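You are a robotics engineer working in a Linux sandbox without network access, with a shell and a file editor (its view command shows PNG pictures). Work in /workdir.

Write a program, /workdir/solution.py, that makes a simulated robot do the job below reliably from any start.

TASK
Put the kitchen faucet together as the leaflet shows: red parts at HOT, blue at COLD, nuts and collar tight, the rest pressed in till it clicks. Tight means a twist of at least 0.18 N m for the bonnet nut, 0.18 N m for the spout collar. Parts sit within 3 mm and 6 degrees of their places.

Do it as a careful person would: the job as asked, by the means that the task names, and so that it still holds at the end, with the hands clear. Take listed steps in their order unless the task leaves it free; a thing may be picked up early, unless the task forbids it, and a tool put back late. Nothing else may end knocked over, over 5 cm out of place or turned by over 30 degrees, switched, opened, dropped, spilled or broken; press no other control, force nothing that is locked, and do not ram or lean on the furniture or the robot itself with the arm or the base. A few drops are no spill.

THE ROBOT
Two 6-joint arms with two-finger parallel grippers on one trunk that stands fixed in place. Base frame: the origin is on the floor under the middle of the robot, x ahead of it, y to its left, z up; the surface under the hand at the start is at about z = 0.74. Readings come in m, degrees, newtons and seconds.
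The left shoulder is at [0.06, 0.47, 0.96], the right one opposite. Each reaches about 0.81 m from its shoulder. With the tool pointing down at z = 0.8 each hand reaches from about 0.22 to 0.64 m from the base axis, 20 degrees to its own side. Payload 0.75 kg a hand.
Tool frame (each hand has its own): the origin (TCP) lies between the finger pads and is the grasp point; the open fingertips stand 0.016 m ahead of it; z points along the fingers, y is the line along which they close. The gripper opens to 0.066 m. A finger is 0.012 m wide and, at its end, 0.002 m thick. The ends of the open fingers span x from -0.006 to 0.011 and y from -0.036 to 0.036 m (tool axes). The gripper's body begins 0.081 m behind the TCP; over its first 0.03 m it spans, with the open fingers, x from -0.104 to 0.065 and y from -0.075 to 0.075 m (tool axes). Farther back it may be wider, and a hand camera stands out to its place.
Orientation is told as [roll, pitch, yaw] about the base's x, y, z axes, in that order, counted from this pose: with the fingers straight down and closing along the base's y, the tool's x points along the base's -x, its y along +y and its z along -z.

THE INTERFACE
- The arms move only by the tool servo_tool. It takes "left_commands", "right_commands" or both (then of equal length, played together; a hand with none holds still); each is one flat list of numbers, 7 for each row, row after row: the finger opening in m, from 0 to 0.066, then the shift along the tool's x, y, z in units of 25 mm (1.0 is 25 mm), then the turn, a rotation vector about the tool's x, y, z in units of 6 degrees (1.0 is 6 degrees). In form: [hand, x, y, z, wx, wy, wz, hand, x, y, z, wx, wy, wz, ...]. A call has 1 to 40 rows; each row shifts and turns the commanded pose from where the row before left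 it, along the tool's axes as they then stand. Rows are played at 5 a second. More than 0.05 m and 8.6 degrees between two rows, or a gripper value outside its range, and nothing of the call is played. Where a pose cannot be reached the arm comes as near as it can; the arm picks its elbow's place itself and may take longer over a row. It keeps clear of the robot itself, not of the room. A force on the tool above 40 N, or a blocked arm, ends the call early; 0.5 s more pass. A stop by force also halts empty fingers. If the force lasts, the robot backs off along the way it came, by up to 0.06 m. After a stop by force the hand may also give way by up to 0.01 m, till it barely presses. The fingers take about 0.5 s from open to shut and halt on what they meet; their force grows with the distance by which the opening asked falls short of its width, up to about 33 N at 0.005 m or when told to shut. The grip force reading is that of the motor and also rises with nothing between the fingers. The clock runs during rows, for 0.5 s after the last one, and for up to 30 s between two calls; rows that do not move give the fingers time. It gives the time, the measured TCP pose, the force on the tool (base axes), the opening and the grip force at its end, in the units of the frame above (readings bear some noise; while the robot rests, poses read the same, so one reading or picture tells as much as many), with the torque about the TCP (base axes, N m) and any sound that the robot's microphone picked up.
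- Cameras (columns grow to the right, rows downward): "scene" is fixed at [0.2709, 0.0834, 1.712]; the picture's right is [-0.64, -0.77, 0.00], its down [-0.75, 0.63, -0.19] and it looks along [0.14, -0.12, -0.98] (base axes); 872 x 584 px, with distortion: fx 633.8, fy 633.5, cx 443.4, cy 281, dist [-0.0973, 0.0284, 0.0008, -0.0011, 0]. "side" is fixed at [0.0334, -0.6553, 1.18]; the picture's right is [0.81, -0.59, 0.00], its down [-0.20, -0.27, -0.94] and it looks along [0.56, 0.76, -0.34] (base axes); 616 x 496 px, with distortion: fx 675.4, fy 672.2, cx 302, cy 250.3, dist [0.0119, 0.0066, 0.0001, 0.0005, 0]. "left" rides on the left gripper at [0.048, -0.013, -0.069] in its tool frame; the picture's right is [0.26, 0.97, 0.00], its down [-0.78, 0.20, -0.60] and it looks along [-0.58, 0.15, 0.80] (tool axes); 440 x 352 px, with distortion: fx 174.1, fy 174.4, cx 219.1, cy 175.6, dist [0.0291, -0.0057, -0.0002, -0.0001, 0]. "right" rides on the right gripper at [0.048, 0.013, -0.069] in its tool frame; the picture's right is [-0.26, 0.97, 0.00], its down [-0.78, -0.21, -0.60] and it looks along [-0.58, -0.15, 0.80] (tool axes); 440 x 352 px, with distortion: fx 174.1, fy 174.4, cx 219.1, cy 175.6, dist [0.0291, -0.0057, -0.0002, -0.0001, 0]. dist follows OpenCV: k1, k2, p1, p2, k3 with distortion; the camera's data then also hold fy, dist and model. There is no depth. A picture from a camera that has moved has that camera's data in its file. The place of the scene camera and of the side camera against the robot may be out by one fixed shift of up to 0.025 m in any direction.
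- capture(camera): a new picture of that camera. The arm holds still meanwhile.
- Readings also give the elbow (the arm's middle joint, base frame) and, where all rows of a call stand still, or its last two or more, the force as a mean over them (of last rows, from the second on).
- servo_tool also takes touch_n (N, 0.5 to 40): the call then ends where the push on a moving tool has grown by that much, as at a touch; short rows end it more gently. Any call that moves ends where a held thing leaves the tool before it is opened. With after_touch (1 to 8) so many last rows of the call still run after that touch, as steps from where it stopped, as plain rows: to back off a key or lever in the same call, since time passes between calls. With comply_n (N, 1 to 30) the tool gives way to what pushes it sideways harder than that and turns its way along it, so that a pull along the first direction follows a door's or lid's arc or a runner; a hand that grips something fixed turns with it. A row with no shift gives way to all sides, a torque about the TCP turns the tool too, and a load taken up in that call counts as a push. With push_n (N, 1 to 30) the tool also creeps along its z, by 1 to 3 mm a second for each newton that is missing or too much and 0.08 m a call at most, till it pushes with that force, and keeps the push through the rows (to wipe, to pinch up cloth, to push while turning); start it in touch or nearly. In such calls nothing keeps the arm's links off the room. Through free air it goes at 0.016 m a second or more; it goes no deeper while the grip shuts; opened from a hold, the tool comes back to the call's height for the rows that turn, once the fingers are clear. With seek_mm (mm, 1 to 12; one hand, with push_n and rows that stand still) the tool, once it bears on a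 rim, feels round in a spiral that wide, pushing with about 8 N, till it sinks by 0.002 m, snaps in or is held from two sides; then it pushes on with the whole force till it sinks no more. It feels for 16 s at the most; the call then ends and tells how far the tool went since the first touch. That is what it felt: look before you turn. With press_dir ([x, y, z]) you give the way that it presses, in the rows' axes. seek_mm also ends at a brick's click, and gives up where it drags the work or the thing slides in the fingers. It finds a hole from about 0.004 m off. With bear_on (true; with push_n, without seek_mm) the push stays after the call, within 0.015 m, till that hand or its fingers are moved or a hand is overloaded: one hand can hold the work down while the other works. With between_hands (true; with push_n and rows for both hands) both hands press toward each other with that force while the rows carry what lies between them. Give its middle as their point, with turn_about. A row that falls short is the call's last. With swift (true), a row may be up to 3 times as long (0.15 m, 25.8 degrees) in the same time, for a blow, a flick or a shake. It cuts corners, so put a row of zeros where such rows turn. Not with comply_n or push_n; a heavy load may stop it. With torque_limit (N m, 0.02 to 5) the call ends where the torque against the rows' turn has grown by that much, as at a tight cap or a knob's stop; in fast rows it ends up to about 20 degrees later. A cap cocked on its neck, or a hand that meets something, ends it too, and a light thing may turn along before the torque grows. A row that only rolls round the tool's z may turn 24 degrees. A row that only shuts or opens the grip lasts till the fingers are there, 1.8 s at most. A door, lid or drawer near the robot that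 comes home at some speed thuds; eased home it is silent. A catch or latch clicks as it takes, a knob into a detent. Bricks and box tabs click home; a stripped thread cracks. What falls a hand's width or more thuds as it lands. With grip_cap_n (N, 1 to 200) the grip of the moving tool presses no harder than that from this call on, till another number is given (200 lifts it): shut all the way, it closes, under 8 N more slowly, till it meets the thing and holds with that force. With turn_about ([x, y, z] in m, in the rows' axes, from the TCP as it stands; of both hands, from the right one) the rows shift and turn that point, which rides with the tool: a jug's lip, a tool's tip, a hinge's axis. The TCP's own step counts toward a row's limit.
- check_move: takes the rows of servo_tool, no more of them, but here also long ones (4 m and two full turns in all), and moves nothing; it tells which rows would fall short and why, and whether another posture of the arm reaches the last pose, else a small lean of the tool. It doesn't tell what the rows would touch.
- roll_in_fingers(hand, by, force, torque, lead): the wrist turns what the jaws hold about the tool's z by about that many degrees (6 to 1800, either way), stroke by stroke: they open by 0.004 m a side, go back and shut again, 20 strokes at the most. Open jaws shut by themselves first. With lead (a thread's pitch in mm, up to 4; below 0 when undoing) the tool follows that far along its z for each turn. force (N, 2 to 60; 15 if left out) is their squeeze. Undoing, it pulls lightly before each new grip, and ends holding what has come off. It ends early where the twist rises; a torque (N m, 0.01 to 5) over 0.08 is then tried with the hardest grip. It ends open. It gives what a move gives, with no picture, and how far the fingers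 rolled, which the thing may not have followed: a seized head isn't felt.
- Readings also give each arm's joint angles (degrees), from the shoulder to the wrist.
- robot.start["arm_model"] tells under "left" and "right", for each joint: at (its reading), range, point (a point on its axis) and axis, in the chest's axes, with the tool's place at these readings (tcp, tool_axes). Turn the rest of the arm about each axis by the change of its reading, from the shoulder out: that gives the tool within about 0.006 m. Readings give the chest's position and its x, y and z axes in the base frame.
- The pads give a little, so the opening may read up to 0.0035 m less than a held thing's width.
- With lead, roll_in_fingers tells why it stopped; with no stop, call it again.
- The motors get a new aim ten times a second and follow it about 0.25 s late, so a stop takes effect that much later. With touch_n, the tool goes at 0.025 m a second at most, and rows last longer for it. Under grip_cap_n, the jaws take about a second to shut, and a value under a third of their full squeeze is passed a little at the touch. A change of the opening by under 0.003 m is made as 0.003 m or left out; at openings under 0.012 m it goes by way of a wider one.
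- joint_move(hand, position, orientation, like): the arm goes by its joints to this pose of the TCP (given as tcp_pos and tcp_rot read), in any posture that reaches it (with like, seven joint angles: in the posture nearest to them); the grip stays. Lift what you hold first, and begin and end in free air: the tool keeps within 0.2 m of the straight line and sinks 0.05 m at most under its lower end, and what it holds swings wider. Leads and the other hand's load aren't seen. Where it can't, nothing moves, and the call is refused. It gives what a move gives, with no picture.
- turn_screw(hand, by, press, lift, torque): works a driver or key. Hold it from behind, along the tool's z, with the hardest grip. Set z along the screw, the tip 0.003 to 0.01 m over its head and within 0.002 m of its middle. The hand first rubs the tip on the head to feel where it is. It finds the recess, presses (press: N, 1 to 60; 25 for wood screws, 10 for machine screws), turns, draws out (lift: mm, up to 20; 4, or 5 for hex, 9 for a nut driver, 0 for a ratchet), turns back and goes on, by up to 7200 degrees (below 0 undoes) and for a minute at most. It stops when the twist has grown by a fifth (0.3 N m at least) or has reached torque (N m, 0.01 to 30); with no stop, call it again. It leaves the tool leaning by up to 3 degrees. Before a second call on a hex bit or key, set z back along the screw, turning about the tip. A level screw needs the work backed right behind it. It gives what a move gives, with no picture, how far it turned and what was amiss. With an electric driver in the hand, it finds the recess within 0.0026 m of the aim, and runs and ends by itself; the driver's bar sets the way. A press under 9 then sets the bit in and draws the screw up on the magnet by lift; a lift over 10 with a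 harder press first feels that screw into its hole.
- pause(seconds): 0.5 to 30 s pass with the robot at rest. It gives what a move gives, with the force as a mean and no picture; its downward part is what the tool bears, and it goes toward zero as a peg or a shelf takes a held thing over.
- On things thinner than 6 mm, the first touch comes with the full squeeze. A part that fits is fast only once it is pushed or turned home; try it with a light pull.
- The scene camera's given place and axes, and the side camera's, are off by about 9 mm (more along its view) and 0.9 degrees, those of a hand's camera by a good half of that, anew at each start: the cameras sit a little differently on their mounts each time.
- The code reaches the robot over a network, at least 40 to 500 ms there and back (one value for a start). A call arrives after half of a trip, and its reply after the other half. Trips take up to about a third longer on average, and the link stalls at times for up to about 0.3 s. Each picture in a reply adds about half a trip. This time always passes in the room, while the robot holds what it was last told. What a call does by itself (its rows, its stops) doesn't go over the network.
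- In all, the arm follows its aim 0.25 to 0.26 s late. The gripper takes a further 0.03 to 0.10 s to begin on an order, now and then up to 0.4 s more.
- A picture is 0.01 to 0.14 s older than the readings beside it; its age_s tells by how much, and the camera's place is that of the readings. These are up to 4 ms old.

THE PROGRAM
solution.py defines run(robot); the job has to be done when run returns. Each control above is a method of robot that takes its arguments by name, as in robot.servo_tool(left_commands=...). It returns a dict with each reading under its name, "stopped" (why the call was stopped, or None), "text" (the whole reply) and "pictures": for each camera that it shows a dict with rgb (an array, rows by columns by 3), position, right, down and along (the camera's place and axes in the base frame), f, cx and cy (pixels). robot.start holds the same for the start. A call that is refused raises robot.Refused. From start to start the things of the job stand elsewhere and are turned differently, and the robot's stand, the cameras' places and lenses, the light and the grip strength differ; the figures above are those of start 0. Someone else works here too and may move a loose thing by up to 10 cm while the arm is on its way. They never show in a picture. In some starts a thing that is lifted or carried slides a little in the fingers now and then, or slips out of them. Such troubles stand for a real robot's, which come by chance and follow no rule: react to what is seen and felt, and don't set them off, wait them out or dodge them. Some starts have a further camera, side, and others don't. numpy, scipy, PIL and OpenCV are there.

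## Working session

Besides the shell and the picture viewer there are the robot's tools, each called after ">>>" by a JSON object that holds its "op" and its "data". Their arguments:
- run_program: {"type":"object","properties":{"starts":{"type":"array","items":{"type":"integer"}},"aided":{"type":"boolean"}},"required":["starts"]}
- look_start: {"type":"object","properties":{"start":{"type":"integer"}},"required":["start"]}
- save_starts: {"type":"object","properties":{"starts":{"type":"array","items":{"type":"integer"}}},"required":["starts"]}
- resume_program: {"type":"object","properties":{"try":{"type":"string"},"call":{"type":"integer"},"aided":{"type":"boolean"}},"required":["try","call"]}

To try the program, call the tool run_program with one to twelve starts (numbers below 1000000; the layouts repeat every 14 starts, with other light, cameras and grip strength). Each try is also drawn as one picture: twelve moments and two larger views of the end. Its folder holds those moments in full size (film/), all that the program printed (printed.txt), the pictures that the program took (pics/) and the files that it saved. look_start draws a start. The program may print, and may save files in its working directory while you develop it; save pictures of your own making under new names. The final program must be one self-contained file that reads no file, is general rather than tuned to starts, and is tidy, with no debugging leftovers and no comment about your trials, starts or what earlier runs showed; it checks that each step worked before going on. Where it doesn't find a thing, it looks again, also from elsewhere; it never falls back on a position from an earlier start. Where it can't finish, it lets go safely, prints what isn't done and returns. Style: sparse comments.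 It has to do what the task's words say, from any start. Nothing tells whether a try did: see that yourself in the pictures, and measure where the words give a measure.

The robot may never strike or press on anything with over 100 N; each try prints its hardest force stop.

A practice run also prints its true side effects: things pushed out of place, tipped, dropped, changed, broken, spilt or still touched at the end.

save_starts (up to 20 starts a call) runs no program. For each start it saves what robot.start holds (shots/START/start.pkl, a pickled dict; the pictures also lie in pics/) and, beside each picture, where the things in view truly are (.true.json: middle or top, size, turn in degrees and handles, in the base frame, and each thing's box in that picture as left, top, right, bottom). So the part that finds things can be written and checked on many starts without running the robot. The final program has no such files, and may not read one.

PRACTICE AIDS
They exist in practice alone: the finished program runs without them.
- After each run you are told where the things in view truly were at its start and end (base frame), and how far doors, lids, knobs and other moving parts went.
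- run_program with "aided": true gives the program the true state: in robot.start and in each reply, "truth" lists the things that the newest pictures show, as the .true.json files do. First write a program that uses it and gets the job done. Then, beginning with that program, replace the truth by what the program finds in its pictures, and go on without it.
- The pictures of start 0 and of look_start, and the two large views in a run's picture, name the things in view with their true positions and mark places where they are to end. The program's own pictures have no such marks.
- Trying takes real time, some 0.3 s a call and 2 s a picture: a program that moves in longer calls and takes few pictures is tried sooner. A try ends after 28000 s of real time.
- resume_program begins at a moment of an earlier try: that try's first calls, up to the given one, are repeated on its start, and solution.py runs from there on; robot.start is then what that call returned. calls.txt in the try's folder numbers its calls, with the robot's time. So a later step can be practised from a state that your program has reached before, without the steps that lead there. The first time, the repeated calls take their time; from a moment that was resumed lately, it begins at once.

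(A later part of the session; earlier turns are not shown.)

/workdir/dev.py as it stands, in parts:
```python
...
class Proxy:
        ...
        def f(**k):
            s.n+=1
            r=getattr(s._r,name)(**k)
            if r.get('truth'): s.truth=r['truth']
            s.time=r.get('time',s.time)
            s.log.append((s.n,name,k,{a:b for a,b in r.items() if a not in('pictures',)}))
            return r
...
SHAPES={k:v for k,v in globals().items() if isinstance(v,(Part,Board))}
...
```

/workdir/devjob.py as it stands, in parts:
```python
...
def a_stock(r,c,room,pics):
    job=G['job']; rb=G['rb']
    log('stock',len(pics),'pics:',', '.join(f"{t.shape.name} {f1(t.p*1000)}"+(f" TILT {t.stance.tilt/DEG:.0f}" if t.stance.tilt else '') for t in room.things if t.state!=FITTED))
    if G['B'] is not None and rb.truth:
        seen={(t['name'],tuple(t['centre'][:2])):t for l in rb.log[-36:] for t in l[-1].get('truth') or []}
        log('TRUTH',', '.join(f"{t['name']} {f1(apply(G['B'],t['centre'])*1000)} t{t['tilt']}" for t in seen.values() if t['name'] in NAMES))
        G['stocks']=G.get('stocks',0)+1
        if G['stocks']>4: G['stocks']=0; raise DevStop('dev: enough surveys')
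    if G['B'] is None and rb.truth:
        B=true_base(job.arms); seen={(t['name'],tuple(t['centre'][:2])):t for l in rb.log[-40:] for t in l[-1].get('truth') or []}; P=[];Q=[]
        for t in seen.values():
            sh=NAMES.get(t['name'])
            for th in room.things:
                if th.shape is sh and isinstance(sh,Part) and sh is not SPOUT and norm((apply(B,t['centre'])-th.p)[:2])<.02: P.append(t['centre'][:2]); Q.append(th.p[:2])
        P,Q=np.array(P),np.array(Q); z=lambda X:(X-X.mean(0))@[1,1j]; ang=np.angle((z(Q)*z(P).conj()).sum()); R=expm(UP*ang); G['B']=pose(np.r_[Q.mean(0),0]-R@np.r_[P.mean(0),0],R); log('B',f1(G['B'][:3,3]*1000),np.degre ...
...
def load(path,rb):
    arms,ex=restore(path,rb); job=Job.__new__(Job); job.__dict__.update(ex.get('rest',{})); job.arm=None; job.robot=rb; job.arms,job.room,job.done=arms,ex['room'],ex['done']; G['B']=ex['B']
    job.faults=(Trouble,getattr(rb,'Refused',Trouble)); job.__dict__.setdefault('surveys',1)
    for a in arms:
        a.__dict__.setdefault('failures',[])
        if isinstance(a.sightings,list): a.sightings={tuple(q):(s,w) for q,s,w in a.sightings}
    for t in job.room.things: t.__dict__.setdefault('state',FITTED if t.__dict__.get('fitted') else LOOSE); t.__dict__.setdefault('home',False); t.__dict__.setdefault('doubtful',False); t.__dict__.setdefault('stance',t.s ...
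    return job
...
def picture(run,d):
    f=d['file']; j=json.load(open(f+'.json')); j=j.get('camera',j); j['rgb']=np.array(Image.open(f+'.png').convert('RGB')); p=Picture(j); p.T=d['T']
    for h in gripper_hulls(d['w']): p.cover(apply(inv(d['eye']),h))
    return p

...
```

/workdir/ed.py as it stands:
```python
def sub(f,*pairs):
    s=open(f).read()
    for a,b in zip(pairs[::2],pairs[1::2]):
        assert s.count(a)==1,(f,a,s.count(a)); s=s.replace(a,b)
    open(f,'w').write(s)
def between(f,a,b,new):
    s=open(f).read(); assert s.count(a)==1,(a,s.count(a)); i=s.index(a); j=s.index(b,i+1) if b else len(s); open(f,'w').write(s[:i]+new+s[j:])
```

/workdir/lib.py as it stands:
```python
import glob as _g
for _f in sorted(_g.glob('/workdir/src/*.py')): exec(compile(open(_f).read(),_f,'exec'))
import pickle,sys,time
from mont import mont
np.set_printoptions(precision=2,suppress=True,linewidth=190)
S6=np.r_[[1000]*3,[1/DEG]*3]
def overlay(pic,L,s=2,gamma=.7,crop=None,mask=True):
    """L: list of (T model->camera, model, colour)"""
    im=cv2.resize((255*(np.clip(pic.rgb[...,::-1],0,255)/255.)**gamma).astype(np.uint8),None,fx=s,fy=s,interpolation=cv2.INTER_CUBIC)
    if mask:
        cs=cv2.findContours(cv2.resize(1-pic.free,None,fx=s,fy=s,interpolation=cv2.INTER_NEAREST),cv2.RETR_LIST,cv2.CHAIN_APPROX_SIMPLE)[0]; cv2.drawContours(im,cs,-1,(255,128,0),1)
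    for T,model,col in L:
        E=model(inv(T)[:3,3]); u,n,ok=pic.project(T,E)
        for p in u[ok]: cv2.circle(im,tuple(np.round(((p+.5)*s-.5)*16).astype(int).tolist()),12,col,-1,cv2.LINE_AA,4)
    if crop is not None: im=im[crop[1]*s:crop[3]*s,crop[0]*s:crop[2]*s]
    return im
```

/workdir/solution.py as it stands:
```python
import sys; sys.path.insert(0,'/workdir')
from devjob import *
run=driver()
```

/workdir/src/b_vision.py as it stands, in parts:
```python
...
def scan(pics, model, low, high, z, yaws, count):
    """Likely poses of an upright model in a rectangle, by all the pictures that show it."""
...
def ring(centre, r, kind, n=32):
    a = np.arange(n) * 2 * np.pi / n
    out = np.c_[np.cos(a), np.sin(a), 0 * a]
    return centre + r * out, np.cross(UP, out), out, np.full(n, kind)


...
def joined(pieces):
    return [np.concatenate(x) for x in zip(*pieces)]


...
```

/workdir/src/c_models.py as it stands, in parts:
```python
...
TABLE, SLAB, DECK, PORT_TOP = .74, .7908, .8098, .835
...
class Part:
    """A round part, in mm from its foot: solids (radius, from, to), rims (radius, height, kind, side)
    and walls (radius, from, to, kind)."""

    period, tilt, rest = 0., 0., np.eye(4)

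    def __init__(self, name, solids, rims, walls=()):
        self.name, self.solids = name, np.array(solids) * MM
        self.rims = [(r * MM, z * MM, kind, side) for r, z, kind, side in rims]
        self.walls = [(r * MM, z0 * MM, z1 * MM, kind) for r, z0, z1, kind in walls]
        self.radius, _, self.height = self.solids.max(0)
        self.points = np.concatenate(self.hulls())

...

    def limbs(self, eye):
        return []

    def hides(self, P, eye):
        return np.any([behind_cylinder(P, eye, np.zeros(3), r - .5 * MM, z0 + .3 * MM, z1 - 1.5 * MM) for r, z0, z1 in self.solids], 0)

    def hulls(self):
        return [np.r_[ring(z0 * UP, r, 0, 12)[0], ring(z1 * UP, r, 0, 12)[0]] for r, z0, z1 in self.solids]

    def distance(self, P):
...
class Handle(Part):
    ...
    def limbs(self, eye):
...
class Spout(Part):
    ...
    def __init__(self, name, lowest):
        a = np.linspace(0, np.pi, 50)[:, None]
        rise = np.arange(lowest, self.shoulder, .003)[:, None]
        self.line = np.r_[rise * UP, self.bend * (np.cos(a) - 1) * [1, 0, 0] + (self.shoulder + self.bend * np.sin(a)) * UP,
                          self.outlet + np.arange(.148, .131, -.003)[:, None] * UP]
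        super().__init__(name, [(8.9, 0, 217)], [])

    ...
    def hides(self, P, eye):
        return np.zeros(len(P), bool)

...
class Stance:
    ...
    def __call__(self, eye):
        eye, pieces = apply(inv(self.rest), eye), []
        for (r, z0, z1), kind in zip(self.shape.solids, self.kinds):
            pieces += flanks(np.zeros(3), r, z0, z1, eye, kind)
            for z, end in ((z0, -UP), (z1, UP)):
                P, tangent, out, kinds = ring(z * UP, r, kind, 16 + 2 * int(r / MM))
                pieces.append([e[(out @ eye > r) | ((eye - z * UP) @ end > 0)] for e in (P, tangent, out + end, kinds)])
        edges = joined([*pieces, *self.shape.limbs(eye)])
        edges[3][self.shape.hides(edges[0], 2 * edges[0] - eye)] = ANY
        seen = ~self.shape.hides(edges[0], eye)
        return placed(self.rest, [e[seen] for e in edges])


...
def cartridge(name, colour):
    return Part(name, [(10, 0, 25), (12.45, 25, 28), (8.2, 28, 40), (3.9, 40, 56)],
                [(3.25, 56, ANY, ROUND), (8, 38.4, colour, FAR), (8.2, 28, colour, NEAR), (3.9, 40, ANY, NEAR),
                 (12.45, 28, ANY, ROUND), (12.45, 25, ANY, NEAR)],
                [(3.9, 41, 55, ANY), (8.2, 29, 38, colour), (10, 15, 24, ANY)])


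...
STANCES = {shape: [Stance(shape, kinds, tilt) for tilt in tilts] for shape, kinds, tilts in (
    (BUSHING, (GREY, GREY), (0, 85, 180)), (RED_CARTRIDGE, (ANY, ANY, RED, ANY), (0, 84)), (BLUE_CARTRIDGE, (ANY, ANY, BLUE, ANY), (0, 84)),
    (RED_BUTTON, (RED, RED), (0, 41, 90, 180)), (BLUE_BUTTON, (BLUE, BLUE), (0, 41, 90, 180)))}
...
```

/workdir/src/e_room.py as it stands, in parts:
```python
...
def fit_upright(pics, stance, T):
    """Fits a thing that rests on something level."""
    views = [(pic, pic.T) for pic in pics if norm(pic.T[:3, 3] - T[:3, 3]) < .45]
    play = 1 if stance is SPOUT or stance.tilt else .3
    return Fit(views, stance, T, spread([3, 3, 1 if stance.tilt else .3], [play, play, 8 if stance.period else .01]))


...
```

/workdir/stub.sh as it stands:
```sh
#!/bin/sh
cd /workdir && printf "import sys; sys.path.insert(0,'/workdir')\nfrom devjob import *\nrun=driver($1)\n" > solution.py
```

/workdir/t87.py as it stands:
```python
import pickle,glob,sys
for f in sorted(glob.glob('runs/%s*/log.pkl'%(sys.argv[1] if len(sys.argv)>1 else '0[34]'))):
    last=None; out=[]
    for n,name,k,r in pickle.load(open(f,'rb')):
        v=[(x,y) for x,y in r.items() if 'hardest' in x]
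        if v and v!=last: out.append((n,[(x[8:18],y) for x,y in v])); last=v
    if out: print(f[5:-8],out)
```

View /workdir/v/a.png

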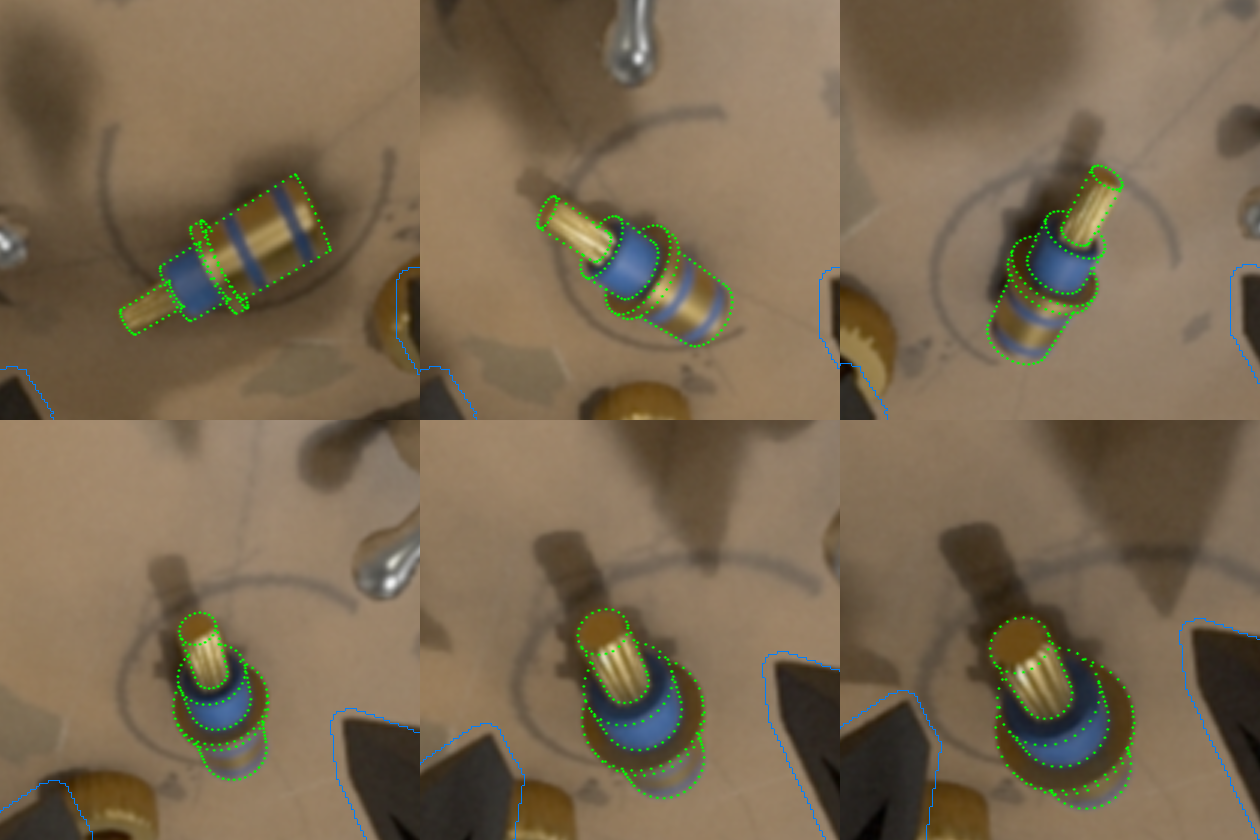

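```bash
cd /workdir && python - <<'E'
from ed import *
sub('src/c_models.py',
'''    """A round part, in mm from its foot: solids (radius, from, to), rims (radius, height, kind, side)
    and walls (radius, from, to, kind)."""
''','''    """A round part, in mm from its foot: solids (radius, from, to), rims (radius, height, kind, side),
    walls and coloured bands (radius, from, to, kind)."""
''',
'''    def __init__(self, name, solids, rims, walls=()):
''','''    def __init__(self, name, solids, rims, walls=(), bands=()):
''',
'''        self.walls = [(r * MM, z0 * MM, z1 * MM, kind) for r, z0, z1, kind in walls]
''','''        self.walls, self.bands = ([(r * MM, z0 * MM, z1 * MM, kind) for r, z0, z1, kind in each] for each in (walls, bands))
''',
'''    def limbs(self, eye):
        return []
''','''    def limbs(self, eye):
        return []

    def stripes(self, eye):
        for r, z0, z1, kind in self.bands:
            for z, end in ((z0, -UP), (z1, UP)):
                P, tangent, out, kinds = ring(z * UP, r, kind, 48)
                yield [e[out @ eye > r] for e in (P, tangent, np.tile(end, (48, 1)), kinds)]
''',
'''        edges[3][self.shape.hides(edges[0], 2 * edges[0] - eye)] = ANY
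''','''        edges[3][self.shape.hides(edges[0], 2 * edges[0] - eye)] = ANY
        edges = joined([edges, *self.shape.stripes(eye)])
''',
'''                [(3.9, 41, 55, ANY), (8.2, 29, 38, colour), (10, 15, 24, ANY)])
''','''                [(3.9, 41, 55, ANY), (8.2, 29, 38, colour), (10, 15, 24, ANY)],
                [(10, 4, 7, colour), (10, 17, 20, colour), (8.2, 28.3, 39.7, colour)])
''')
E
cat > t99.py <<'E'
from devjob import *
import lib
O=pickle.load(open('/tmp/top.pkl','rb'))
for run,n,P,name,tilt,c in O:
    if 'CART' not in name: continue
    P=[picture(run,d) for d in P]; sh=SHAPES[name]
    st=min(STANCES[sh],key=lambda s:abs(s.tilt/DEG-tilt)); yaws=np.arange(0,st.period or .1,15*DEG); t0=time.process_time()
    Ts=scan(P,st,(-.27,-.1),(.12,.34),TABLE,yaws,20); t1=time.process_time(); F=[fit_upright(P,st,T) for T in Ts]
    print(run,n,name,tilt,f'{t1-t0:.0f}s {time.process_time()-t1:.0f}s',[(i,round(float(f.quality),2)) for i,f in enumerate(F) if norm((f.T[:3,3]-c)[:2])<.008],'false',sorted([(round(float(f.quality),2),int(f.support)) for f in F if norm((f.T[:3,3]-c)[:2])>.02])[-3:],flush=True)
E
time python t99.py
```

```text
043_start101 237 BLUE_CARTRIDGE 84 41s 4s [(0, 0.59), (1, 0.32), (2, 0.29)] false [(0.23, 849), (0.24, 201), (0.3, 961)]
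043_start101 271 BLUE_CARTRIDGE 84 37s 4s [(0, 0.59), (1, 0.27), (4, 0.27)] false [(0.2, 726), (0.21, 423), (0.29, 750)]
043_start101 305 BLUE_CARTRIDGE 84 40s 4s [(0, 0.59), (2, 0.28), (4, 0.29)] false [(0.24, 899), (0.24, 924), (0.3, 909)]
043_start101 355 BLUE_CARTRIDGE 84 42s 4s [(0, 0.58), (2, 0.31), (3, 0.25), (18, 0.22)] false [(0.23, 191), (0.23, 833), (0.28, 928)]
real	2m57.344s
user	2m56.915s
sys	0m0.511s
```

```bash
cd /workdir && grep "TROUBLE.*left the" runs/0[2-4]*/out.txt | sed 's/runs.//; s/.out.txt//' | cut -c1-90
```

```text
027_start40:605 t997 TROUBLE Trouble stopped in row 4 (right hand): the held thing left th
029_start53:616 t1051 TROUBLE Trouble stopped in row 4 (right hand): the held thing left t
029_start64:709 t1252 TROUBLE Trouble stopped in row 3 (right hand): the held thing left t
035_start78:127 t240 TROUBLE blue cartridge: stopped in row 3 (left hand): the held thing 
035_start78:843 t1381 TROUBLE cross handle: stopped in row 5 (right hand): the held thing 
035_start80:855 t1481 TROUBLE cross handle: stopped in row 5 (right hand): the held thing 
035_start83:112 t229 TROUBLE red cartridge: stopped in row 3 (left hand): the held thing l
039_start90:475 t872 TROUBLE bonnet nut: stopped in row 5 (right hand): the held thing lef
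039_start93:705 t1222 TROUBLE spout: stopped in row 5 (left hand): the held thing left the
041_start93:702 t1219 TROUBLE spout: stopped in row 5 (left hand): the held thing left the
042_start93:887 t1479 TROUBLE cross handle: stopped in row 6 (right hand): the held thing 
043_start101:201 t465 TROUBLE blue cartridge: stopped in row 10 (right hand): the held thi
043_start99:471 t827 TROUBLE bonnet nut: stopped in row 5 (right hand): the held thing lef
```

```bash
cd /workdir && sed -i "s/if G\['stocks'\]>4:/if G['stocks']>8:/" devjob.py
./stub.sh && cp -r src old/src_044 && python -c "import devjob"
```

```text
(no output)
```

>>> {"op": "run_program", "data": {"starts": [109,110,111,112,113,114,115,116,117,118,119,120], "aided": true}}

```text
start 109: the program ran to its end; ended at 1743 s after 932 calls; force stops 0; side effects: none; picture: runs/044_start109/film.png
truly, at the start (base frame, m): red valve cartridge middle [0.4, 0.24, 0.772], turned -93.0 degrees; blue valve cartridge middle [0.455, 0.238, 0.772], turned -93.0 degrees; spout bushing middle [0.353, -0.278, 0.778], turned -88.0 degrees; bonnet nut middle [0.414, 0.085, 0.749], turned -97.0 degrees; bonnet nut middle [0.307, 0.006, 0.749], turned -70.0 degrees; cross handle middle [0.407, -0.078, 0.756], turned -75.0 degrees; cross handle middle [0.316, -0.15, 0.756], turned -89.0 degrees; red index button middle [0.505, 0.235, 0.76], turned -93.0 degrees; blue index button middle [0.55, 0.233, 0.76], turned -93.0 degrees; spout collar middle [0.41, 0.02, 0.752], turned -56.0 degrees; gooseneck spout middle [0.446, -0.241, 0.852], turned -88.0 degrees; spout board middle [0.428, -0.259, 0.762], turned -88.0 degrees; cartridge board middle [0.473, 0.237, 0.749], turned -93.0 degrees
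truly, at the end (base frame, m): red valve cartridge middle [0.51, 0.102, 0.838], turned -105.0 degrees; blue valve cartridge middle [0.51, -0.102, 0.838], turned -147.0 degrees; spout bushing middle [0.51, 0.0, 0.829], turned -138.0 degrees; bonnet nut middle [0.51, 0.101, 0.834], turned -149.0 degrees; bonnet nut middle [0.51, -0.102, 0.834], turned -101.0 degrees; cross handle middle [0.51, 0.101, 0.866], turned 90.0 degrees; cross handle middle [0.51, -0.102, 0.866], turned -91.0 degrees; red index button middle [0.51, 0.101, 0.885], turned -104.0 degrees; blue index button middle [0.51, -0.102, 0.885], turned -150.0 degrees; spout collar middle [0.51, 0.0, 0.837], turned -84.0 degrees; gooseneck spout middle [0.455, 0.001, 0.918], turned -91.0 degrees; spout board middle [0.426, -0.259, 0.762], turned -89.0 degrees; cartridge board middle [0.472, 0.238, 0.749], turned -92.0 degrees
done 11

start 110: the program ran to its end; ended at 1480 s after 915 calls; force stops 0; side effects: none; picture: runs/044_start110/film.png
truly, at the start (base frame, m): red valve cartridge middle [0.406, 0.237, 0.772], turned -94.0 degrees; blue valve cartridge middle [0.461, 0.233, 0.772], turned -94.0 degrees; spout bushing middle [0.438, -0.242, 0.778], turned -85.0 degrees; bonnet nut middle [0.408, 0.13, 0.749], turned -92.0 degrees; bonnet nut middle [0.308, 0.009, 0.749], turned -58.0 degrees; cross handle middle [0.332, -0.084, 0.756], turned -102.0 degrees; cross handle middle [0.358, -0.189, 0.756], turned -73.0 degrees; red index button middle [0.511, 0.23, 0.76], turned -94.0 degrees; blue index button middle [0.556, 0.226, 0.76], turned -94.0 degrees; spout collar middle [0.409, -0.024, 0.752], turned -101.0 degrees; gooseneck spout middle [0.529, -0.2,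 0.852], turned -85.0 degrees; cartridge board middle [0.478, 0.232, 0.749], turned -94.0 degrees; spout board middle [0.512, -0.219, 0.762], turned -85.0 degrees; faucet leaflet middle [0.727, 0.092, 0.873], turned -85.0 degrees
truly, at the end (base frame, m): red valve cartridge middle [0.51, 0.102, 0.838], turned -105.0 degrees; blue valve cartridge middle [0.51, -0.101, 0.838], turned 173.0 degrees; spout bushing middle [0.51, 0.0, 0.829], turned -128.0 degrees; bonnet nut middle [0.51, 0.102, 0.834], turned -129.0 degrees; bonnet nut middle [0.51, -0.102, 0.834], turned -116.0 degrees; cross handle middle [0.51, 0.102, 0.866], turned -88.0 degrees; cross handle middle [0.51, -0.102, 0.866], turned -88.0 degrees; red index button middle [0.51, 0.102, 0.885], turned -105.0 degrees; blue index button middle [0.51, -0.102, 0.885], turned -122.0 degrees; spout collar middle [0.51, 0.0, 0.837], turned -125.0 degrees; gooseneck spout middle [0.455, -0.001, 0.918], turned -89.0 degrees; cartridge board middle [0.478, 0.232, 0.749], turned -94.0 degrees; spout board middle [0.506, -0.222, 0.762], turned -86.0 degrees
done 11

start 111: the program ran to its end; ended at 1805 s after 893 calls; force stops 0; side effects: none; picture: runs/044_start111/film.png
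truly, at the start (base frame, m): red valve cartridge middle [0.351, 0.281, 0.772], turned -91.0 degrees; blue valve cartridge middle [0.406, 0.28, 0.772], turned -91.0 degrees; spout bushing middle [0.453, -0.275, 0.778], turned -79.0 degrees; bonnet nut middle [0.394, 0.17, 0.749], turned -111.0 degrees; bonnet nut middle [0.417, 0.021, 0.749], turned -85.0 degrees; cross handle middle [0.396, -0.088, 0.756], turned -85.0 degrees; cross handle middle [0.371, -0.169, 0.756], turned -102.0 degrees; red index button middle [0.456, 0.279, 0.76], turned -91.0 degrees; blue index button middle [0.501, 0.278, 0.76], turned -91.0 degrees; spout collar middle [0.332, 0.036, 0.752], turned -81.0 degrees; gooseneck spout middle [0.54, -0.224, 0.852], turned -79.0 degrees; cartridge board middle [0.424, 0.28, 0.749], turned -91.0 degrees; spout board middle [0.525, -0.246, 0.762], turned -79.0 degrees
truly, at the end (base frame, m): red valve cartridge middle [0.51, 0.102, 0.838], turned -103.0 degrees; blue valve cartridge middle [0.51, -0.102, 0.838], turned -136.0 degrees; spout bushing middle [0.51, 0.0, 0.829], turned -29.0 degrees; bonnet nut middle [0.51, 0.102, 0.834], turned -130.0 degrees; bonnet nut middle [0.51, -0.102, 0.834], turned -62.0 degrees; cross handle middle [0.51, 0.102, 0.866], turned -1.0 degrees; cross handle middle [0.51, -0.102, 0.866], turned -91.0 degrees; red index button middle [0.51, 0.102, 0.885], turned -105.0 degrees; blue index button middle [0.51, -0.102, 0.885], turned -180.0 degrees; spout collar middle [0.51, 0.0, 0.837], turned -133.0 degrees; gooseneck spout middle [0.455, 0.0, 0.918], turned -90.0 degrees; cartridge board middle [0.423, 0.28, 0.749], turned -91.0 degrees; spout board middle [0.521, -0.248, 0.762], turned -79.0 degrees
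done 11

start 112: the program ran to its end; ended at 1736 s after 822 calls; force stops 0; side effects: none; picture: runs/044_start112/film.png
truly, at the start (base frame, m): red valve cartridge middle [0.429, 0.197, 0.772], turned -62.0 degrees; blue valve cartridge middle [0.478, 0.223, 0.772], turned -62.0 degrees; spout bushing middle [0.423, -0.247, 0.778], turned -91.0 degrees; bonnet nut middle [0.29, 0.197, 0.749], turned -89.0 degrees; bonnet nut middle [0.347, 0.052, 0.749], turned -88.0 degrees; cross handle middle [0.415, 0.003, 0.756], turned -98.0 degrees; cross handle middle [0.362, -0.123, 0.756], turned -56.0 degrees; red index button middle [0.522, 0.247, 0.76], turned -62.0 degrees; blue index button middle [0.562, 0.268, 0.76], turned -62.0 degrees; spout collar middle [0.289, -0.029, 0.752], turned -75.0 degrees; gooseneck spout middle [0.518, -0.215, 0.852], turned -91.0 degrees; cartridge board middle [0.493, 0.231, 0.749], turned -62.0 degrees; spout board middle [0.499, -0.233, 0.762], turned -91.0 degrees
truly, at the end (base frame, m): red valve cartridge middle [0.51, 0.101, 0.838], turned -74.0 degrees; blue valve cartridge middle [0.51, -0.101, 0.838], turned -135.0 degrees; spout bushing middle [0.51, 0.0, 0.829], turned -120.0 degrees; bonnet nut middle [0.51, 0.101, 0.834], turned -93.0 degrees; bonnet nut middle [0.51, -0.102, 0.834], turned -152.0 degrees; cross handle middle [0.51, 0.101, 0.866], turned 1.0 degrees; cross handle middle [0.51, -0.102, 0.866], turned -90.0 degrees; red index button middle [0.51, 0.101, 0.885], turned -90.0 degrees; blue index button middle [0.51, -0.102, 0.885], turned -172.0 degrees; spout collar middle [0.51, 0.0, 0.837], turned -42.0 degrees; gooseneck spout middle [0.455, 0.0, 0.918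], turned -90.0 degrees; spout board middle [0.497, -0.234, 0.762], turned -91.0 degrees; cartridge board middle [0.493, 0.233, 0.749], turned -62.0 degrees
done 11

start 113: the program ran to its end; ended at 1516 s after 872 calls; force stops 0; side effects: none; picture: runs/044_start113/film.png
truly, at the start (base frame, m): red valve cartridge middle [0.406, 0.26, 0.772], turned -98.0 degrees; blue valve cartridge middle [0.46, 0.252, 0.772], turned -98.0 degrees; spout bushing middle [0.406, -0.261, 0.778], turned -86.0 degrees; bonnet nut middle [0.423, 0.142, 0.749], turned -104.0 degrees; bonnet nut middle [0.35, 0.131, 0.749], turned -80.0 degrees; cross handle middle [0.34, -0.067, 0.756], turned -70.0 degrees; cross handle middle [0.332, -0.157, 0.756], turned -89.0 degrees; red index button middle [0.51, 0.245, 0.76], turned -98.0 degrees; blue index button middle [0.554, 0.239, 0.76], turned -98.0 degrees; spout collar middle [0.331, 0.022, 0.752], turned -85.0 degrees; gooseneck spout middle [0.498, -0.221, 0.852], turned -86.0 degrees; spout board middle [0.48, -0.24, 0.762], turned -86.0 degrees; cartridge board middle [0.477, 0.25, 0.749], turned -98.0 degrees
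truly, at the end (base frame, m): red valve cartridge middle [0.51, 0.102, 0.838], turned -105.0 degrees; blue valve cartridge middle [0.51, -0.102, 0.838], turned 179.0 degrees; spout bushing middle [0.51, 0.0, 0.829], turned -28.0 degrees; bonnet nut middle [0.51, 0.102, 0.834], turned -138.0 degrees; bonnet nut middle [0.51, -0.102, 0.834], turned -127.0 degrees; cross handle middle [0.51, 0.102, 0.866], turned -93.0 degrees; cross handle middle [0.51, -0.102, 0.866], turned -91.0 degrees; red index button middle [0.51, 0.102, 0.885], turned -120.0 degrees; blue index button middle [0.51, -0.102, 0.885], turned -84.0 degrees; spout collar middle [0.51, 0.0, 0.837], turned -151.0 degrees; gooseneck spout middle [0.455, 0.0, 0.918], turned -90.0 degrees; spout board middle [0.475, -0.242, 0.762], turned -86.0 degrees; cartridge board middle [0.476, 0.25, 0.749], turned -98.0 degrees
done 11

start 114: the program ran to its end; ended at 1640 s after 992 calls; force stops 0; side effects: none; picture: runs/044_start114/film.png
truly, at the start (base frame, m): red valve cartridge middle [0.42, 0.249, 0.772], turned -89.0 degrees; blue valve cartridge middle [0.475, 0.25, 0.772], turned -89.0 degrees; spout bushing middle [0.426, -0.229, 0.778], turned -97.0 degrees; bonnet nut middle [0.338, 0.261, 0.749], turned -81.0 degrees; bonnet nut middle [0.293, 0.108, 0.749], turned -53.0 degrees; cross handle middle [0.384, -0.084, 0.756], turned -116.0 degrees; cross handle middle [0.343, -0.204, 0.756], turned -58.0 degrees; red index button middle [0.524, 0.251, 0.76], turned -89.0 degrees; blue index button middle [0.569, 0.252, 0.76], turned -89.0 degrees; spout collar middle [0.319, 0.038, 0.752], turned -105.0 degrees; gooseneck spout middle [0.524, -0.207, 0.852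], turned -97.0 degrees; cartridge board middle [0.492, 0.251, 0.749], turned -89.0 degrees; spout board middle [0.504, -0.223, 0.762], turned -97.0 degrees
truly, at the end (base frame, m): red valve cartridge middle [0.51, 0.101, 0.838], turned -103.0 degrees; blue valve cartridge middle [0.51, -0.102, 0.838], turned 180.0 degrees; spout bushing middle [0.51, 0.0, 0.829], turned -123.0 degrees; bonnet nut middle [0.51, 0.101, 0.834], turned -116.0 degrees; bonnet nut middle [0.51, -0.102, 0.834], turned -116.0 degrees; cross handle middle [0.51, 0.101, 0.866], turned -2.0 degrees; cross handle middle [0.51, -0.102, 0.866], turned -91.0 degrees; red index button middle [0.51, 0.101, 0.885], turned -120.0 degrees; blue index button middle [0.51, -0.102, 0.885], turned -180.0 degrees; spout collar middle [0.51, 0.0, 0.837], turned -70.0 degrees; gooseneck spout middle [0.455, -0.001, 0.918], turned -89.0 degrees; cartridge board middle [0.491, 0.251, 0.749], turned -89.0 degrees; spout board middle [0.502, -0.224, 0.762], turned -98.0 degrees
done 11

start 115: the program ran to its end; ended at 1658 s after 969 calls; force stops 0; side effects: none; picture: runs/044_start115/film.png
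truly, at the start (base frame, m): red valve cartridge middle [0.41, 0.219, 0.772], turned -72.0 degrees; blue valve cartridge middle [0.462, 0.237, 0.772], turned -72.0 degrees; spout bushing middle [0.404, -0.241, 0.778], turned -82.0 degrees; bonnet nut middle [0.325, 0.196, 0.749], turned -73.0 degrees; bonnet nut middle [0.409, 0.023, 0.749], turned -86.0 degrees; cross handle middle [0.304, -0.079, 0.756], turned -53.0 degrees; cross handle middle [0.314, -0.226, 0.756], turned -61.0 degrees; red index button middle [0.509, 0.252, 0.76], turned -72.0 degrees; blue index button middle [0.552, 0.266, 0.76], turned -72.0 degrees; spout collar middle [0.419, 0.088, 0.752], turned -67.0 degrees; gooseneck spout middle [0.493, -0.195, 0.852], turned -82.0 degrees; cartridge board middle [0.478, 0.242, 0.749], turned -72.0 degrees; spout board middle [0.477, -0.215, 0.762], turned -82.0 degrees
truly, at the end (base frame, m): red valve cartridge middle [0.51, 0.101, 0.838], turned -89.0 degrees; blue valve cartridge middle [0.51, -0.102, 0.838], turned -179.0 degrees; spout bushing middle [0.51, 0.0, 0.829], turned -124.0 degrees; bonnet nut middle [0.51, 0.101, 0.834], turned -72.0 degrees; bonnet nut middle [0.51, -0.102, 0.834], turned -129.0 degrees; cross handle middle [0.51, 0.101, 0.866], turned 1.0 degrees; cross handle middle [0.51, -0.102, 0.866], turned -91.0 degrees; red index button middle [0.51, 0.101, 0.885], turned -90.0 degrees; blue index button middle [0.51, -0.102, 0.885], turned -105.0 degrees; spout collar middle [0.51, 0.0, 0.837], turned -105.0 degrees; gooseneck spout middle [0.455, 0.0, 0.918], turned -90.0 degrees; spout board middle [0.475, -0.216, 0.762], turned -82.0 degrees; cartridge board middle [0.479, 0.241, 0.749], turned -72.0 degrees
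done 11

start 116: the program ran to its end; ended at 1482 s after 914 calls; force stops 0; side effects: none; picture: runs/044_start116/film.png
truly, at the start (base frame, m): red valve cartridge middle [0.427, 0.263, 0.772], turned -92.0 degrees; blue valve cartridge middle [0.482, 0.261, 0.772], turned -92.0 degrees; spout bushing middle [0.4, -0.285, 0.778], turned -77.0 degrees; bonnet nut middle [0.355, 0.243, 0.749], turned -87.0 degrees; bonnet nut middle [0.275, 0.027, 0.749], turned -88.0 degrees; cross handle middle [0.384, -0.053, 0.756], turned -113.0 degrees; cross handle middle [0.319, -0.234, 0.756], turned -56.0 degrees; red index button middle [0.531, 0.259, 0.76], turned -92.0 degrees; blue index button middle [0.576, 0.257, 0.76], turned -92.0 degrees; spout collar middle [0.421, 0.155, 0.752], turned -89.0 degrees; gooseneck spout middle [0.485, -0.231, 0.852], turned -77.0 degrees; cartridge board middle [0.499, 0.26, 0.749], turned -92.0 degrees; spout board middle [0.471, -0.253, 0.762], turned -77.0 degrees
truly, at the end (base frame, m): red valve cartridge middle [0.51, 0.102, 0.838], turned -102.0 degrees; blue valve cartridge middle [0.51, -0.102, 0.838], turned -151.0 degrees; spout bushing middle [0.51, 0.0, 0.829], turned -135.0 degrees; bonnet nut middle [0.51, 0.102, 0.834], turned -105.0 degrees; bonnet nut middle [0.51, -0.102, 0.834], turned -120.0 degrees; cross handle middle [0.51, 0.102, 0.866], turned -178.0 degrees; cross handle middle [0.51, -0.102, 0.866], turned -90.0 degrees; red index button middle [0.51, 0.102, 0.885], turned -119.0 degrees; blue index button middle [0.51, -0.102, 0.885], turned -121.0 degrees; spout collar middle [0.51, 0.0, 0.837], turned -116.0 degrees; gooseneck spout middle [0.455, 0.0,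 0.918], turned -90.0 degrees; spout board middle [0.467, -0.255, 0.762], turned -77.0 degrees; cartridge board middle [0.499, 0.259, 0.749], turned -92.0 degrees
done 11

start 117: the program ran to its end; ended at 1452 s after 866 calls; force stops 0; side effects: none; picture: runs/044_start117/film.png
truly, at the start (base frame, m): red valve cartridge middle [0.399, 0.231, 0.772], turned -84.0 degrees; blue valve cartridge middle [0.453, 0.236, 0.772], turned -84.0 degrees; spout bushing middle [0.397, -0.25, 0.778], turned -88.0 degrees; bonnet nut middle [0.309, 0.246, 0.749], turned -77.0 degrees; bonnet nut middle [0.314, 0.146, 0.749], turned -72.0 degrees; cross handle middle [0.413, 0.045, 0.756], turned -101.0 degrees; cross handle middle [0.358, -0.063, 0.756], turned -107.0 degrees; red index button middle [0.503, 0.241, 0.76], turned -84.0 degrees; blue index button middle [0.548, 0.246, 0.76], turned -84.0 degrees; spout collar middle [0.331, 0.059, 0.752], turned -89.0 degrees; gooseneck spout middle [0.49, -0.212, 0.852], turned -88.0 degrees; spout board middle [0.473, -0.231, 0.762], turned -88.0 degrees; cartridge board middle [0.471, 0.238, 0.749], turned -84.0 degrees
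truly, at the end (base frame, m): red valve cartridge middle [0.51, 0.102, 0.838], turned -89.0 degrees; blue valve cartridge middle [0.51, -0.101, 0.838], turned -164.0 degrees; spout bushing middle [0.51, 0.0, 0.829], turned -29.0 degrees; bonnet nut middle [0.51, 0.102, 0.834], turned -79.0 degrees; bonnet nut middle [0.51, -0.102, 0.834], turned -150.0 degrees; cross handle middle [0.51, 0.102, 0.866], turned -1.0 degrees; cross handle middle [0.51, -0.102, 0.866], turned 178.0 degrees; red index button middle [0.51, 0.102, 0.885], turned -106.0 degrees; blue index button middle [0.51, -0.102, 0.885], turned -158.0 degrees; spout collar middle [0.51, 0.0, 0.837], turned -121.0 degrees; gooseneck spout middle [0.455, 0.0, 0.918], turned -90.0 degrees; spout board middle [0.468, -0.234, 0.762], turned -88.0 degrees; cartridge board middle [0.469, 0.24, 0.749], turned -84.0 degrees
done 11

start 118: the program ran to its end; ended at 1584 s after 924 calls; force stops 1, the hardest at 40 N; side effects: none; picture: runs/044_start118/film.png
truly, at the start (base frame, m): red valve cartridge middle [0.424, 0.249, 0.772], turned -96.0 degrees; blue valve cartridge middle [0.479, 0.244, 0.772], turned -96.0 degrees; spout bushing middle [0.451, -0.301, 0.778], turned -69.0 degrees; bonnet nut middle [0.431, 0.135, 0.749], turned -101.0 degrees; bonnet nut middle [0.29, 0.086, 0.749], turned -59.0 degrees; cross handle middle [0.371, -0.064, 0.756], turned -94.0 degrees; cross handle middle [0.338, -0.18, 0.756], turned -34.0 degrees; red index button middle [0.529, 0.238, 0.76], turned -96.0 degrees; blue index button middle [0.574, 0.234, 0.76], turned -96.0 degrees; spout collar middle [0.41, 0.062, 0.752], turned -65.0 degrees; gooseneck spout middle [0.527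, -0.236, 0.852], turned -69.0 degrees; spout board middle [0.516, -0.259, 0.762], turned -69.0 degrees; cartridge board middle [0.496, 0.242, 0.749], turned -96.0 degrees
truly, at the end (base frame, m): red valve cartridge middle [0.51, 0.102, 0.838], turned -105.0 degrees; blue valve cartridge middle [0.51, -0.102, 0.838], turned -150.0 degrees; spout bushing middle [0.51, 0.0, 0.829], turned -120.0 degrees; bonnet nut middle [0.51, 0.101, 0.834], turned -149.0 degrees; bonnet nut middle [0.51, -0.102, 0.834], turned -89.0 degrees; cross handle middle [0.51, 0.101, 0.866], turned 2.0 degrees; cross handle middle [0.51, -0.102, 0.866], turned -2.0 degrees; red index button middle [0.51, 0.101, 0.885], turned -120.0 degrees; blue index button middle [0.51, -0.102, 0.885], turned -151.0 degrees; spout collar middle [0.51, 0.0, 0.837], turned -83.0 degrees; gooseneck spout middle [0.455, 0.0, 0.918], turned -90.0 degrees; spout board middle [0.504, -0.264, 0.762], turned -71.0 degrees; cartridge board middle [0.496, 0.242, 0.749], turned -96.0 degrees
done 11

start 119: the program ran to its end; ended at 1616 s after 876 calls; force stops 0; side effects: none; picture: runs/044_start119/film.png
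truly, at the start (base frame, m): red valve cartridge middle [0.416, 0.275, 0.772], turned -102.0 degrees; blue valve cartridge middle [0.47, 0.264, 0.772], turned -102.0 degrees; spout bushing middle [0.399, -0.24, 0.778], turned -97.0 degrees; bonnet nut middle [0.396, 0.153, 0.749], turned -125.0 degrees; bonnet nut middle [0.39, 0.073, 0.749], turned -67.0 degrees; cross handle middle [0.378, -0.045, 0.756], turned -78.0 degrees; cross handle middle [0.307, -0.146, 0.756], turned -65.0 degrees; red index button middle [0.519, 0.254, 0.76], turned -102.0 degrees; blue index button middle [0.563, 0.245, 0.76], turned -102.0 degrees; spout collar middle [0.297, -0.029, 0.752], turned -119.0 degrees; gooseneck spout middle [0.497, -0.218, 0.852], turned -97.0 degrees; spout board middle [0.477, -0.234, 0.762], turned -97.0 degrees; cartridge board middle [0.487, 0.26, 0.749], turned -102.0 degrees
truly, at the end (base frame, m): red valve cartridge middle [0.51, 0.102, 0.838], turned -105.0 degrees; blue valve cartridge middle [0.51, -0.102, 0.838], turned -150.0 degrees; spout bushing middle [0.51, 0.0, 0.829], turned -122.0 degrees; bonnet nut middle [0.51, 0.102, 0.834], turned -128.0 degrees; bonnet nut middle [0.51, -0.102, 0.834], turned -130.0 degrees; cross handle middle [0.51, 0.102, 0.866], turned -87.0 degrees; cross handle middle [0.51, -0.102, 0.866], turned -91.0 degrees; red index button middle [0.51, 0.102, 0.885], turned -104.0 degrees; blue index button middle [0.51, -0.102, 0.885], turned -150.0 degrees; spout collar middle [0.51, 0.0, 0.837], turned -109.0 degrees; gooseneck spout middle [0.455, 0.0, 0.918], turned -90.0 degrees; spout board middle [0.472, -0.235, 0.762], turned -98.0 degrees; cartridge board middle [0.485, 0.26, 0.749], turned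 -102.0 degrees
done 11

start 120: the program ran to its end; ended at 1534 s after 850 calls; force stops 1, the hardest at 42 N; side effects: none; picture: runs/044_start120/film.png
truly, at the start (base frame, m): red valve cartridge middle [0.415, 0.28, 0.772], turned -89.0 degrees; blue valve cartridge middle [0.47, 0.281, 0.772], turned -89.0 degrees; spout bushing middle [0.345, -0.274, 0.778], turned -92.0 degrees; bonnet nut middle [0.349, 0.188, 0.749], turned -97.0 degrees; bonnet nut middle [0.29, 0.046, 0.749], turned -72.0 degrees; cross handle middle [0.416, 0.013, 0.756], turned -73.0 degrees; cross handle middle [0.307, -0.061, 0.756], turned -65.0 degrees; red index button middle [0.52, 0.282, 0.76], turned -89.0 degrees; blue index button middle [0.565, 0.283, 0.76], turned -89.0 degrees; spout collar middle [0.395, 0.119, 0.752], turned -66.0 degrees; gooseneck spout middle [0.441, -0.243, 0.852], turned -92.0 degrees; spout board middle [0.422, -0.26, 0.762], turned -92.0 degrees; cartridge board middle [0.487, 0.281, 0.749], turned -89.0 degrees
truly, at the end (base frame, m): red valve cartridge middle [0.51, 0.102, 0.838], turned -105.0 degrees; blue valve cartridge middle [0.51, -0.102, 0.838], turned -121.0 degrees; spout bushing middle [0.51, 0.0, 0.829], turned -152.0 degrees; bonnet nut middle [0.51, 0.102, 0.834], turned -102.0 degrees; bonnet nut middle [0.51, -0.102, 0.834], turned -86.0 degrees; cross handle middle [0.51, 0.102, 0.866], turned -178.0 degrees; cross handle middle [0.51, -0.102, 0.866], turned -89.0 degrees; red index button middle [0.51, 0.102, 0.885], turned -135.0 degrees; blue index button middle [0.51, -0.102, 0.885], turned -120.0 degrees; spout collar middle [0.51, 0.0, 0.837], turned -91.0 degrees; gooseneck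 spout middle [0.455, 0.0, 0.918], turned -90.0 degrees; spout board middle [0.422, -0.263, 0.762], turned -91.0 degrees; cartridge board middle [0.485, 0.282, 0.749], turned -89.0 degrees
done 11
```

```bash
cd /workdir; grep "TROUBLE\|STOP\|GAVE\|EXAMINE\|TAMP\|SEEK" runs/044*/out.txt | sed 's/runs.044_start//; s/.out.txt//; s/  */ /g' | cut -c1-170; python t87.py 044; for r in runs/044*; do echo -n "$r "; grep "CHECK" $r/out.txt | sed 's/.*rise //' | awk '{printf "%s/%s ",$1,$3}'; echo; done
```

```text
109:82 t190 SEEK it sank and bears again, or is held fro r F[0.5 0.8 1.5] Mz -0.02 w 25.8 foot[-2.4 -2.3 -4.2] tilt[0.4 -0.5] []
109:765 t1457 TROUBLE cross handle: the left hand can't reach [0. 0.1 0.91]
109:778 t1482 TROUBLE cross handle: the cross handle sits askew in the fingers
109:819 t1556 SEEK l F[10.7 -9.6 2.7] Mz 0.06 w 25.1 foot[-0.1 0.5 17.1] tilt[1.5 -0.8] yaw 177.9 []
110:73 t164 SEEK it sank and bears again, or is held fro r F[1.8 1.0 -1.6] Mz 0.02 w 25.7 foot[-2.5 -3.1 -7.8] tilt[1.1 0.6] []
111:204 t433 SEEK it sank and bears again, or is held fro r F[4.8 5.0 -2.6] Mz 0.02 w 37.3 foot[-1.2 -1.3 -4.7] tilt[0.6 1.2] []
111:364 t761 SEEK it sank and bears again, or is held from l F[3.0 -3.0 0.1] Mz 0.03 w 34.6 foot[-0.3 -0.1 -5.3] tilt[0.5 0.0] []
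111:713 t1488 SEEK r F[9.3 8.0 -1.1] Mz 0.02 w 17.2 foot[0.3 0.1 -25.4] tilt[-1.1 -1.1] yaw -1.7 []
112:736 t1575 SEEK r F[7.4 5.2 -0.8] Mz 0.08 w 26.8 foot[-0.9 -0.1 18.3] tilt[-0.7 -0.7] yaw 0.8 []
112:814 t1723 SEEK it sank and bears again, or is held fro r F[-5.0 -3.5 -1.9] Mz 0.04 w 17.2 foot[-1.2 -0.5 43.1] tilt[-0.3 -0.1] ['snap']
113:125 t248 TROUBLE blue cartridge: the left hand can't reach [-0.11 -0.02 0.8 ]
113:139 t270 TROUBLE blue cartridge: the blue cartridge sits askew in the fingers
113:167 t320 SEEK it sank and bears again, or is held fro r F[4.0 3.8 -1.1] Mz 0.02 w 14.3 foot[0.3 -0.3 -24.6] tilt[-0.1 -0.1] []
113:783 t1384 SEEK r F[2.6 2.4 -1.4] Mz -0.03 w 25.5 foot[-2.2 -2.1 19.0] tilt[-0.7 -1.0] yaw -0.5 []
114:68 t167 SEEK r F[-1.4 -1.0 -0.6] Mz 0.05 w 25.9 foot[1.2 1.2 -21.2] tilt[-0.1 -0.1] []
114:103 t228 SEEK it sank and bears again, or is held from l F[-1.5 0.4 0.3] Mz -0.02 w 14.8 foot[-6.7 3.7 -10.0] tilt[-0.0 -1.0] []
114:918 t1529 SEEK it sank and bears again, or is held fro r F[11.4 9.1 3.0] Mz 0.08 w 25.2 foot[0.2 0.1 16.6] tilt[0.4 -0.3] yaw -0.1 []
114:984 t1630 SEEK it sank and bears again, or is held fro r F[-6.3 -5.2 -6.0] Mz 0.03 w 17.3 foot[-0.4 0.3 42.0] tilt[0.1 -0.0] ['snap']
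115:67 t158 SEEK it sank and bears again, or is held fro r F[4.5 5.2 1.6] Mz 0.00 w 26.0 foot[-1.0 -1.4 -9.4] tilt[1.2 0.3] []
115:100 t226 SEEK l F[-8.0 5.4 0.5] Mz 0.05 w 14.4 foot[0.2 -0.4 -24.6] tilt[0.9 -0.3] []
116:78 t167 SEEK it sank and bears again, or is held fro r F[-1.1 -2.2 -0.8] Mz 0.00 w 25.1 foot[1.2 1.4 -22.5] tilt[0.5 0.7] []
116:773 t1282 SEEK it sank and bears again, or is held from l F[-1.6 1.7 -2.0] Mz 0.07 w 27.2 foot[-2.9 2.6 19.3] tilt[1.7 -0.6] yaw 0.1 []
116:879 t1428 SEEK it sank and bears again, or is held from l F[0.0 -0.5 -2.8] Mz 0.08 w 17.3 foot[2.0 -1.6 38.7] tilt[-0.3 0.6] ['snap']
117:696 t1208 SEEK r F[-6.6 -3.8 -2.5] Mz 0.00 w 17.2 foot[0.3 2.8 -25.7] tilt[0.5 -0.5] yaw -0.3 []
118:633 t1092 TROUBLE spout: the spout isn't in its place
118:674 t1219 EXAMINE cross handle 3 views -> tilt 0 [-166.8 50.9 740.1] | true-est [0.2 -0.0 -0.1] yaw 15 tilt 0
118:681 t1238 EXAMINE cross handle 3 views -> tilt 0 [-171.4 -179.4 739.9] | true-est [0.1 -0.7 0.1] yaw 56 tilt 0
118:687 t1260 EXAMINE blue button 3 views -> tilt 0 [-219.3 -52.7 739.8] | true-est [0.9 -0.5 0.2] yaw -30 tilt 0
118:846 t1477 SEEK it sank and bears again, or is held fro r F[-7.2 -7.3 -7.6] Mz 0.11 w 25.5 foot[-3.7 -3.1 20.0] tilt[2.1 1.9] yaw 90.2 []
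118:857 t1491 STOP stopped in row 3 (right hand): the force on the tool passed its limit at 40 N (the readings are from after the snap
119:717 t1353 SEEK it sank and bears again, or is held fro r F[-6.8 -2.7 -0.3] Mz -0.15 w 17.1 foot[-1.4 -5.9 -19.4] tilt[-0.0 2.5] yaw 0.2 []
120:200 t378 SEEK it sank and bears again, or is held fro r F[-2.9 -2.9 -3.4] Mz -0.03 w 37.8 foot[0.4 -0.4 -4.3] tilt[-0.5 -0.8] []
120:350 t656 SEEK l F[4.4 -3.7 -5.0] Mz -0.08 w 34.6 foot[2.1 -2.1 -6.0] tilt[-1.5 0.8] []
120:736 t1340 STOP stopped in row 3 (left hand): the force on the tool passed its limit at 42 N (the readings are from after the 
120:750 t1372 SEEK l F[1.0 -0.4 1.3] Mz -0.01 w 26.8 foot[-1.3 1.4 17.7] tilt[0.5 -0.3] yaw -90.0 []
runs/044_start109 0.4/0.54 0.3/0.67 -0.1/0.60 0.7/0.76 0.1/0.54 0.7/0.56 -0.4/0.61 0.8/0.59 1.0/0.51 -0.1/0.72 -0.5/0.61 
runs/044_start110 -0.1/0.75 -0.1/0.65 -0.2/0.71 0.4/0.80 -0.2/0.73 -0.1/0.64 -1.4/0.71 0.9/0.73 0.8/0.64 -0.5/0.79 -0.5/0.60 
runs/044_start111 -0.5/0.65 1.0/0.67 0.1/0.57 0.6/0.74 0.2/0.62 0.0/0.64 -0.3/0.64 0.8/0.70 1.0/0.60 -0.4/0.75 -0.0/0.58 
runs/044_start112 0.2/0.70 0.7/0.56 0.2/0.71 0.8/0.69 -0.0/0.67 -0.1/0.71 -1.2/0.75 0.9/0.62 0.7/0.60 -0.2/0.67 -0.2/0.60 
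runs/044_start113 -0.0/0.73 -0.2/0.69 0.2/0.71 0.6/0.72 0.1/0.67 0.2/0.68 -0.6/0.79 1.0/0.67 0.7/0.60 -0.3/0.73 -0.2/0.59 
runs/044_start114 0.1/0.77 0.4/0.53 0.9/0.59 0.3/0.82 -0.1/0.72 0.1/0.62 -0.8/0.76 0.7/0.70 0.7/0.53 -0.3/0.68 -0.6/0.58 
runs/044_start115 0.2/0.80 -0.0/0.56 0.5/0.68 0.7/0.77 0.1/0.58 0.3/0.78 -1.0/0.74 0.7/0.68 -0.3/0.56 -0.5/0.66 -0.3/0.57 
runs/044_start116 -0.5/0.68 0.4/0.54 0.0/0.62 0.5/0.81 0.4/0.63 0.3/0.60 -1.0/0.69 0.8/0.66 0.3/0.56 -0.8/0.81 -0.4/0.65 
runs/044_start117 0.7/0.67 0.4/0.57 0.4/0.74 0.6/0.82 0.4/0.65 -0.2/0.72 -0.9/0.77 0.9/0.68 0.5/0.62 -0.2/0.72 -0.3/0.59 
runs/044_start118 0.7/0.63 0.3/0.63 -0.1/0.62 0.5/0.79 -0.0/0.62 0.6/0.61 -1.6/0.65 0.7/0.64 0.9/0.57 -0.3/0.70 -0.0/0.57 
runs/044_start119 1.1/0.63 0.9/0.56 -0.0/0.55 0.4/0.65 0.2/0.56 0.3/0.60 -0.8/0.72 0.3/0.67 0.9/0.56 -1.0/0.91 -0.2/0.61 
runs/044_start120 0.3/0.83 -0.1/0.59 0.0/0.67 0.9/0.74 0.3/0.70 0.4/0.59 -0.5/0.76 0.7/0.68 0.1/0.60 -0.3/0.69 -0.2/0.59 
```

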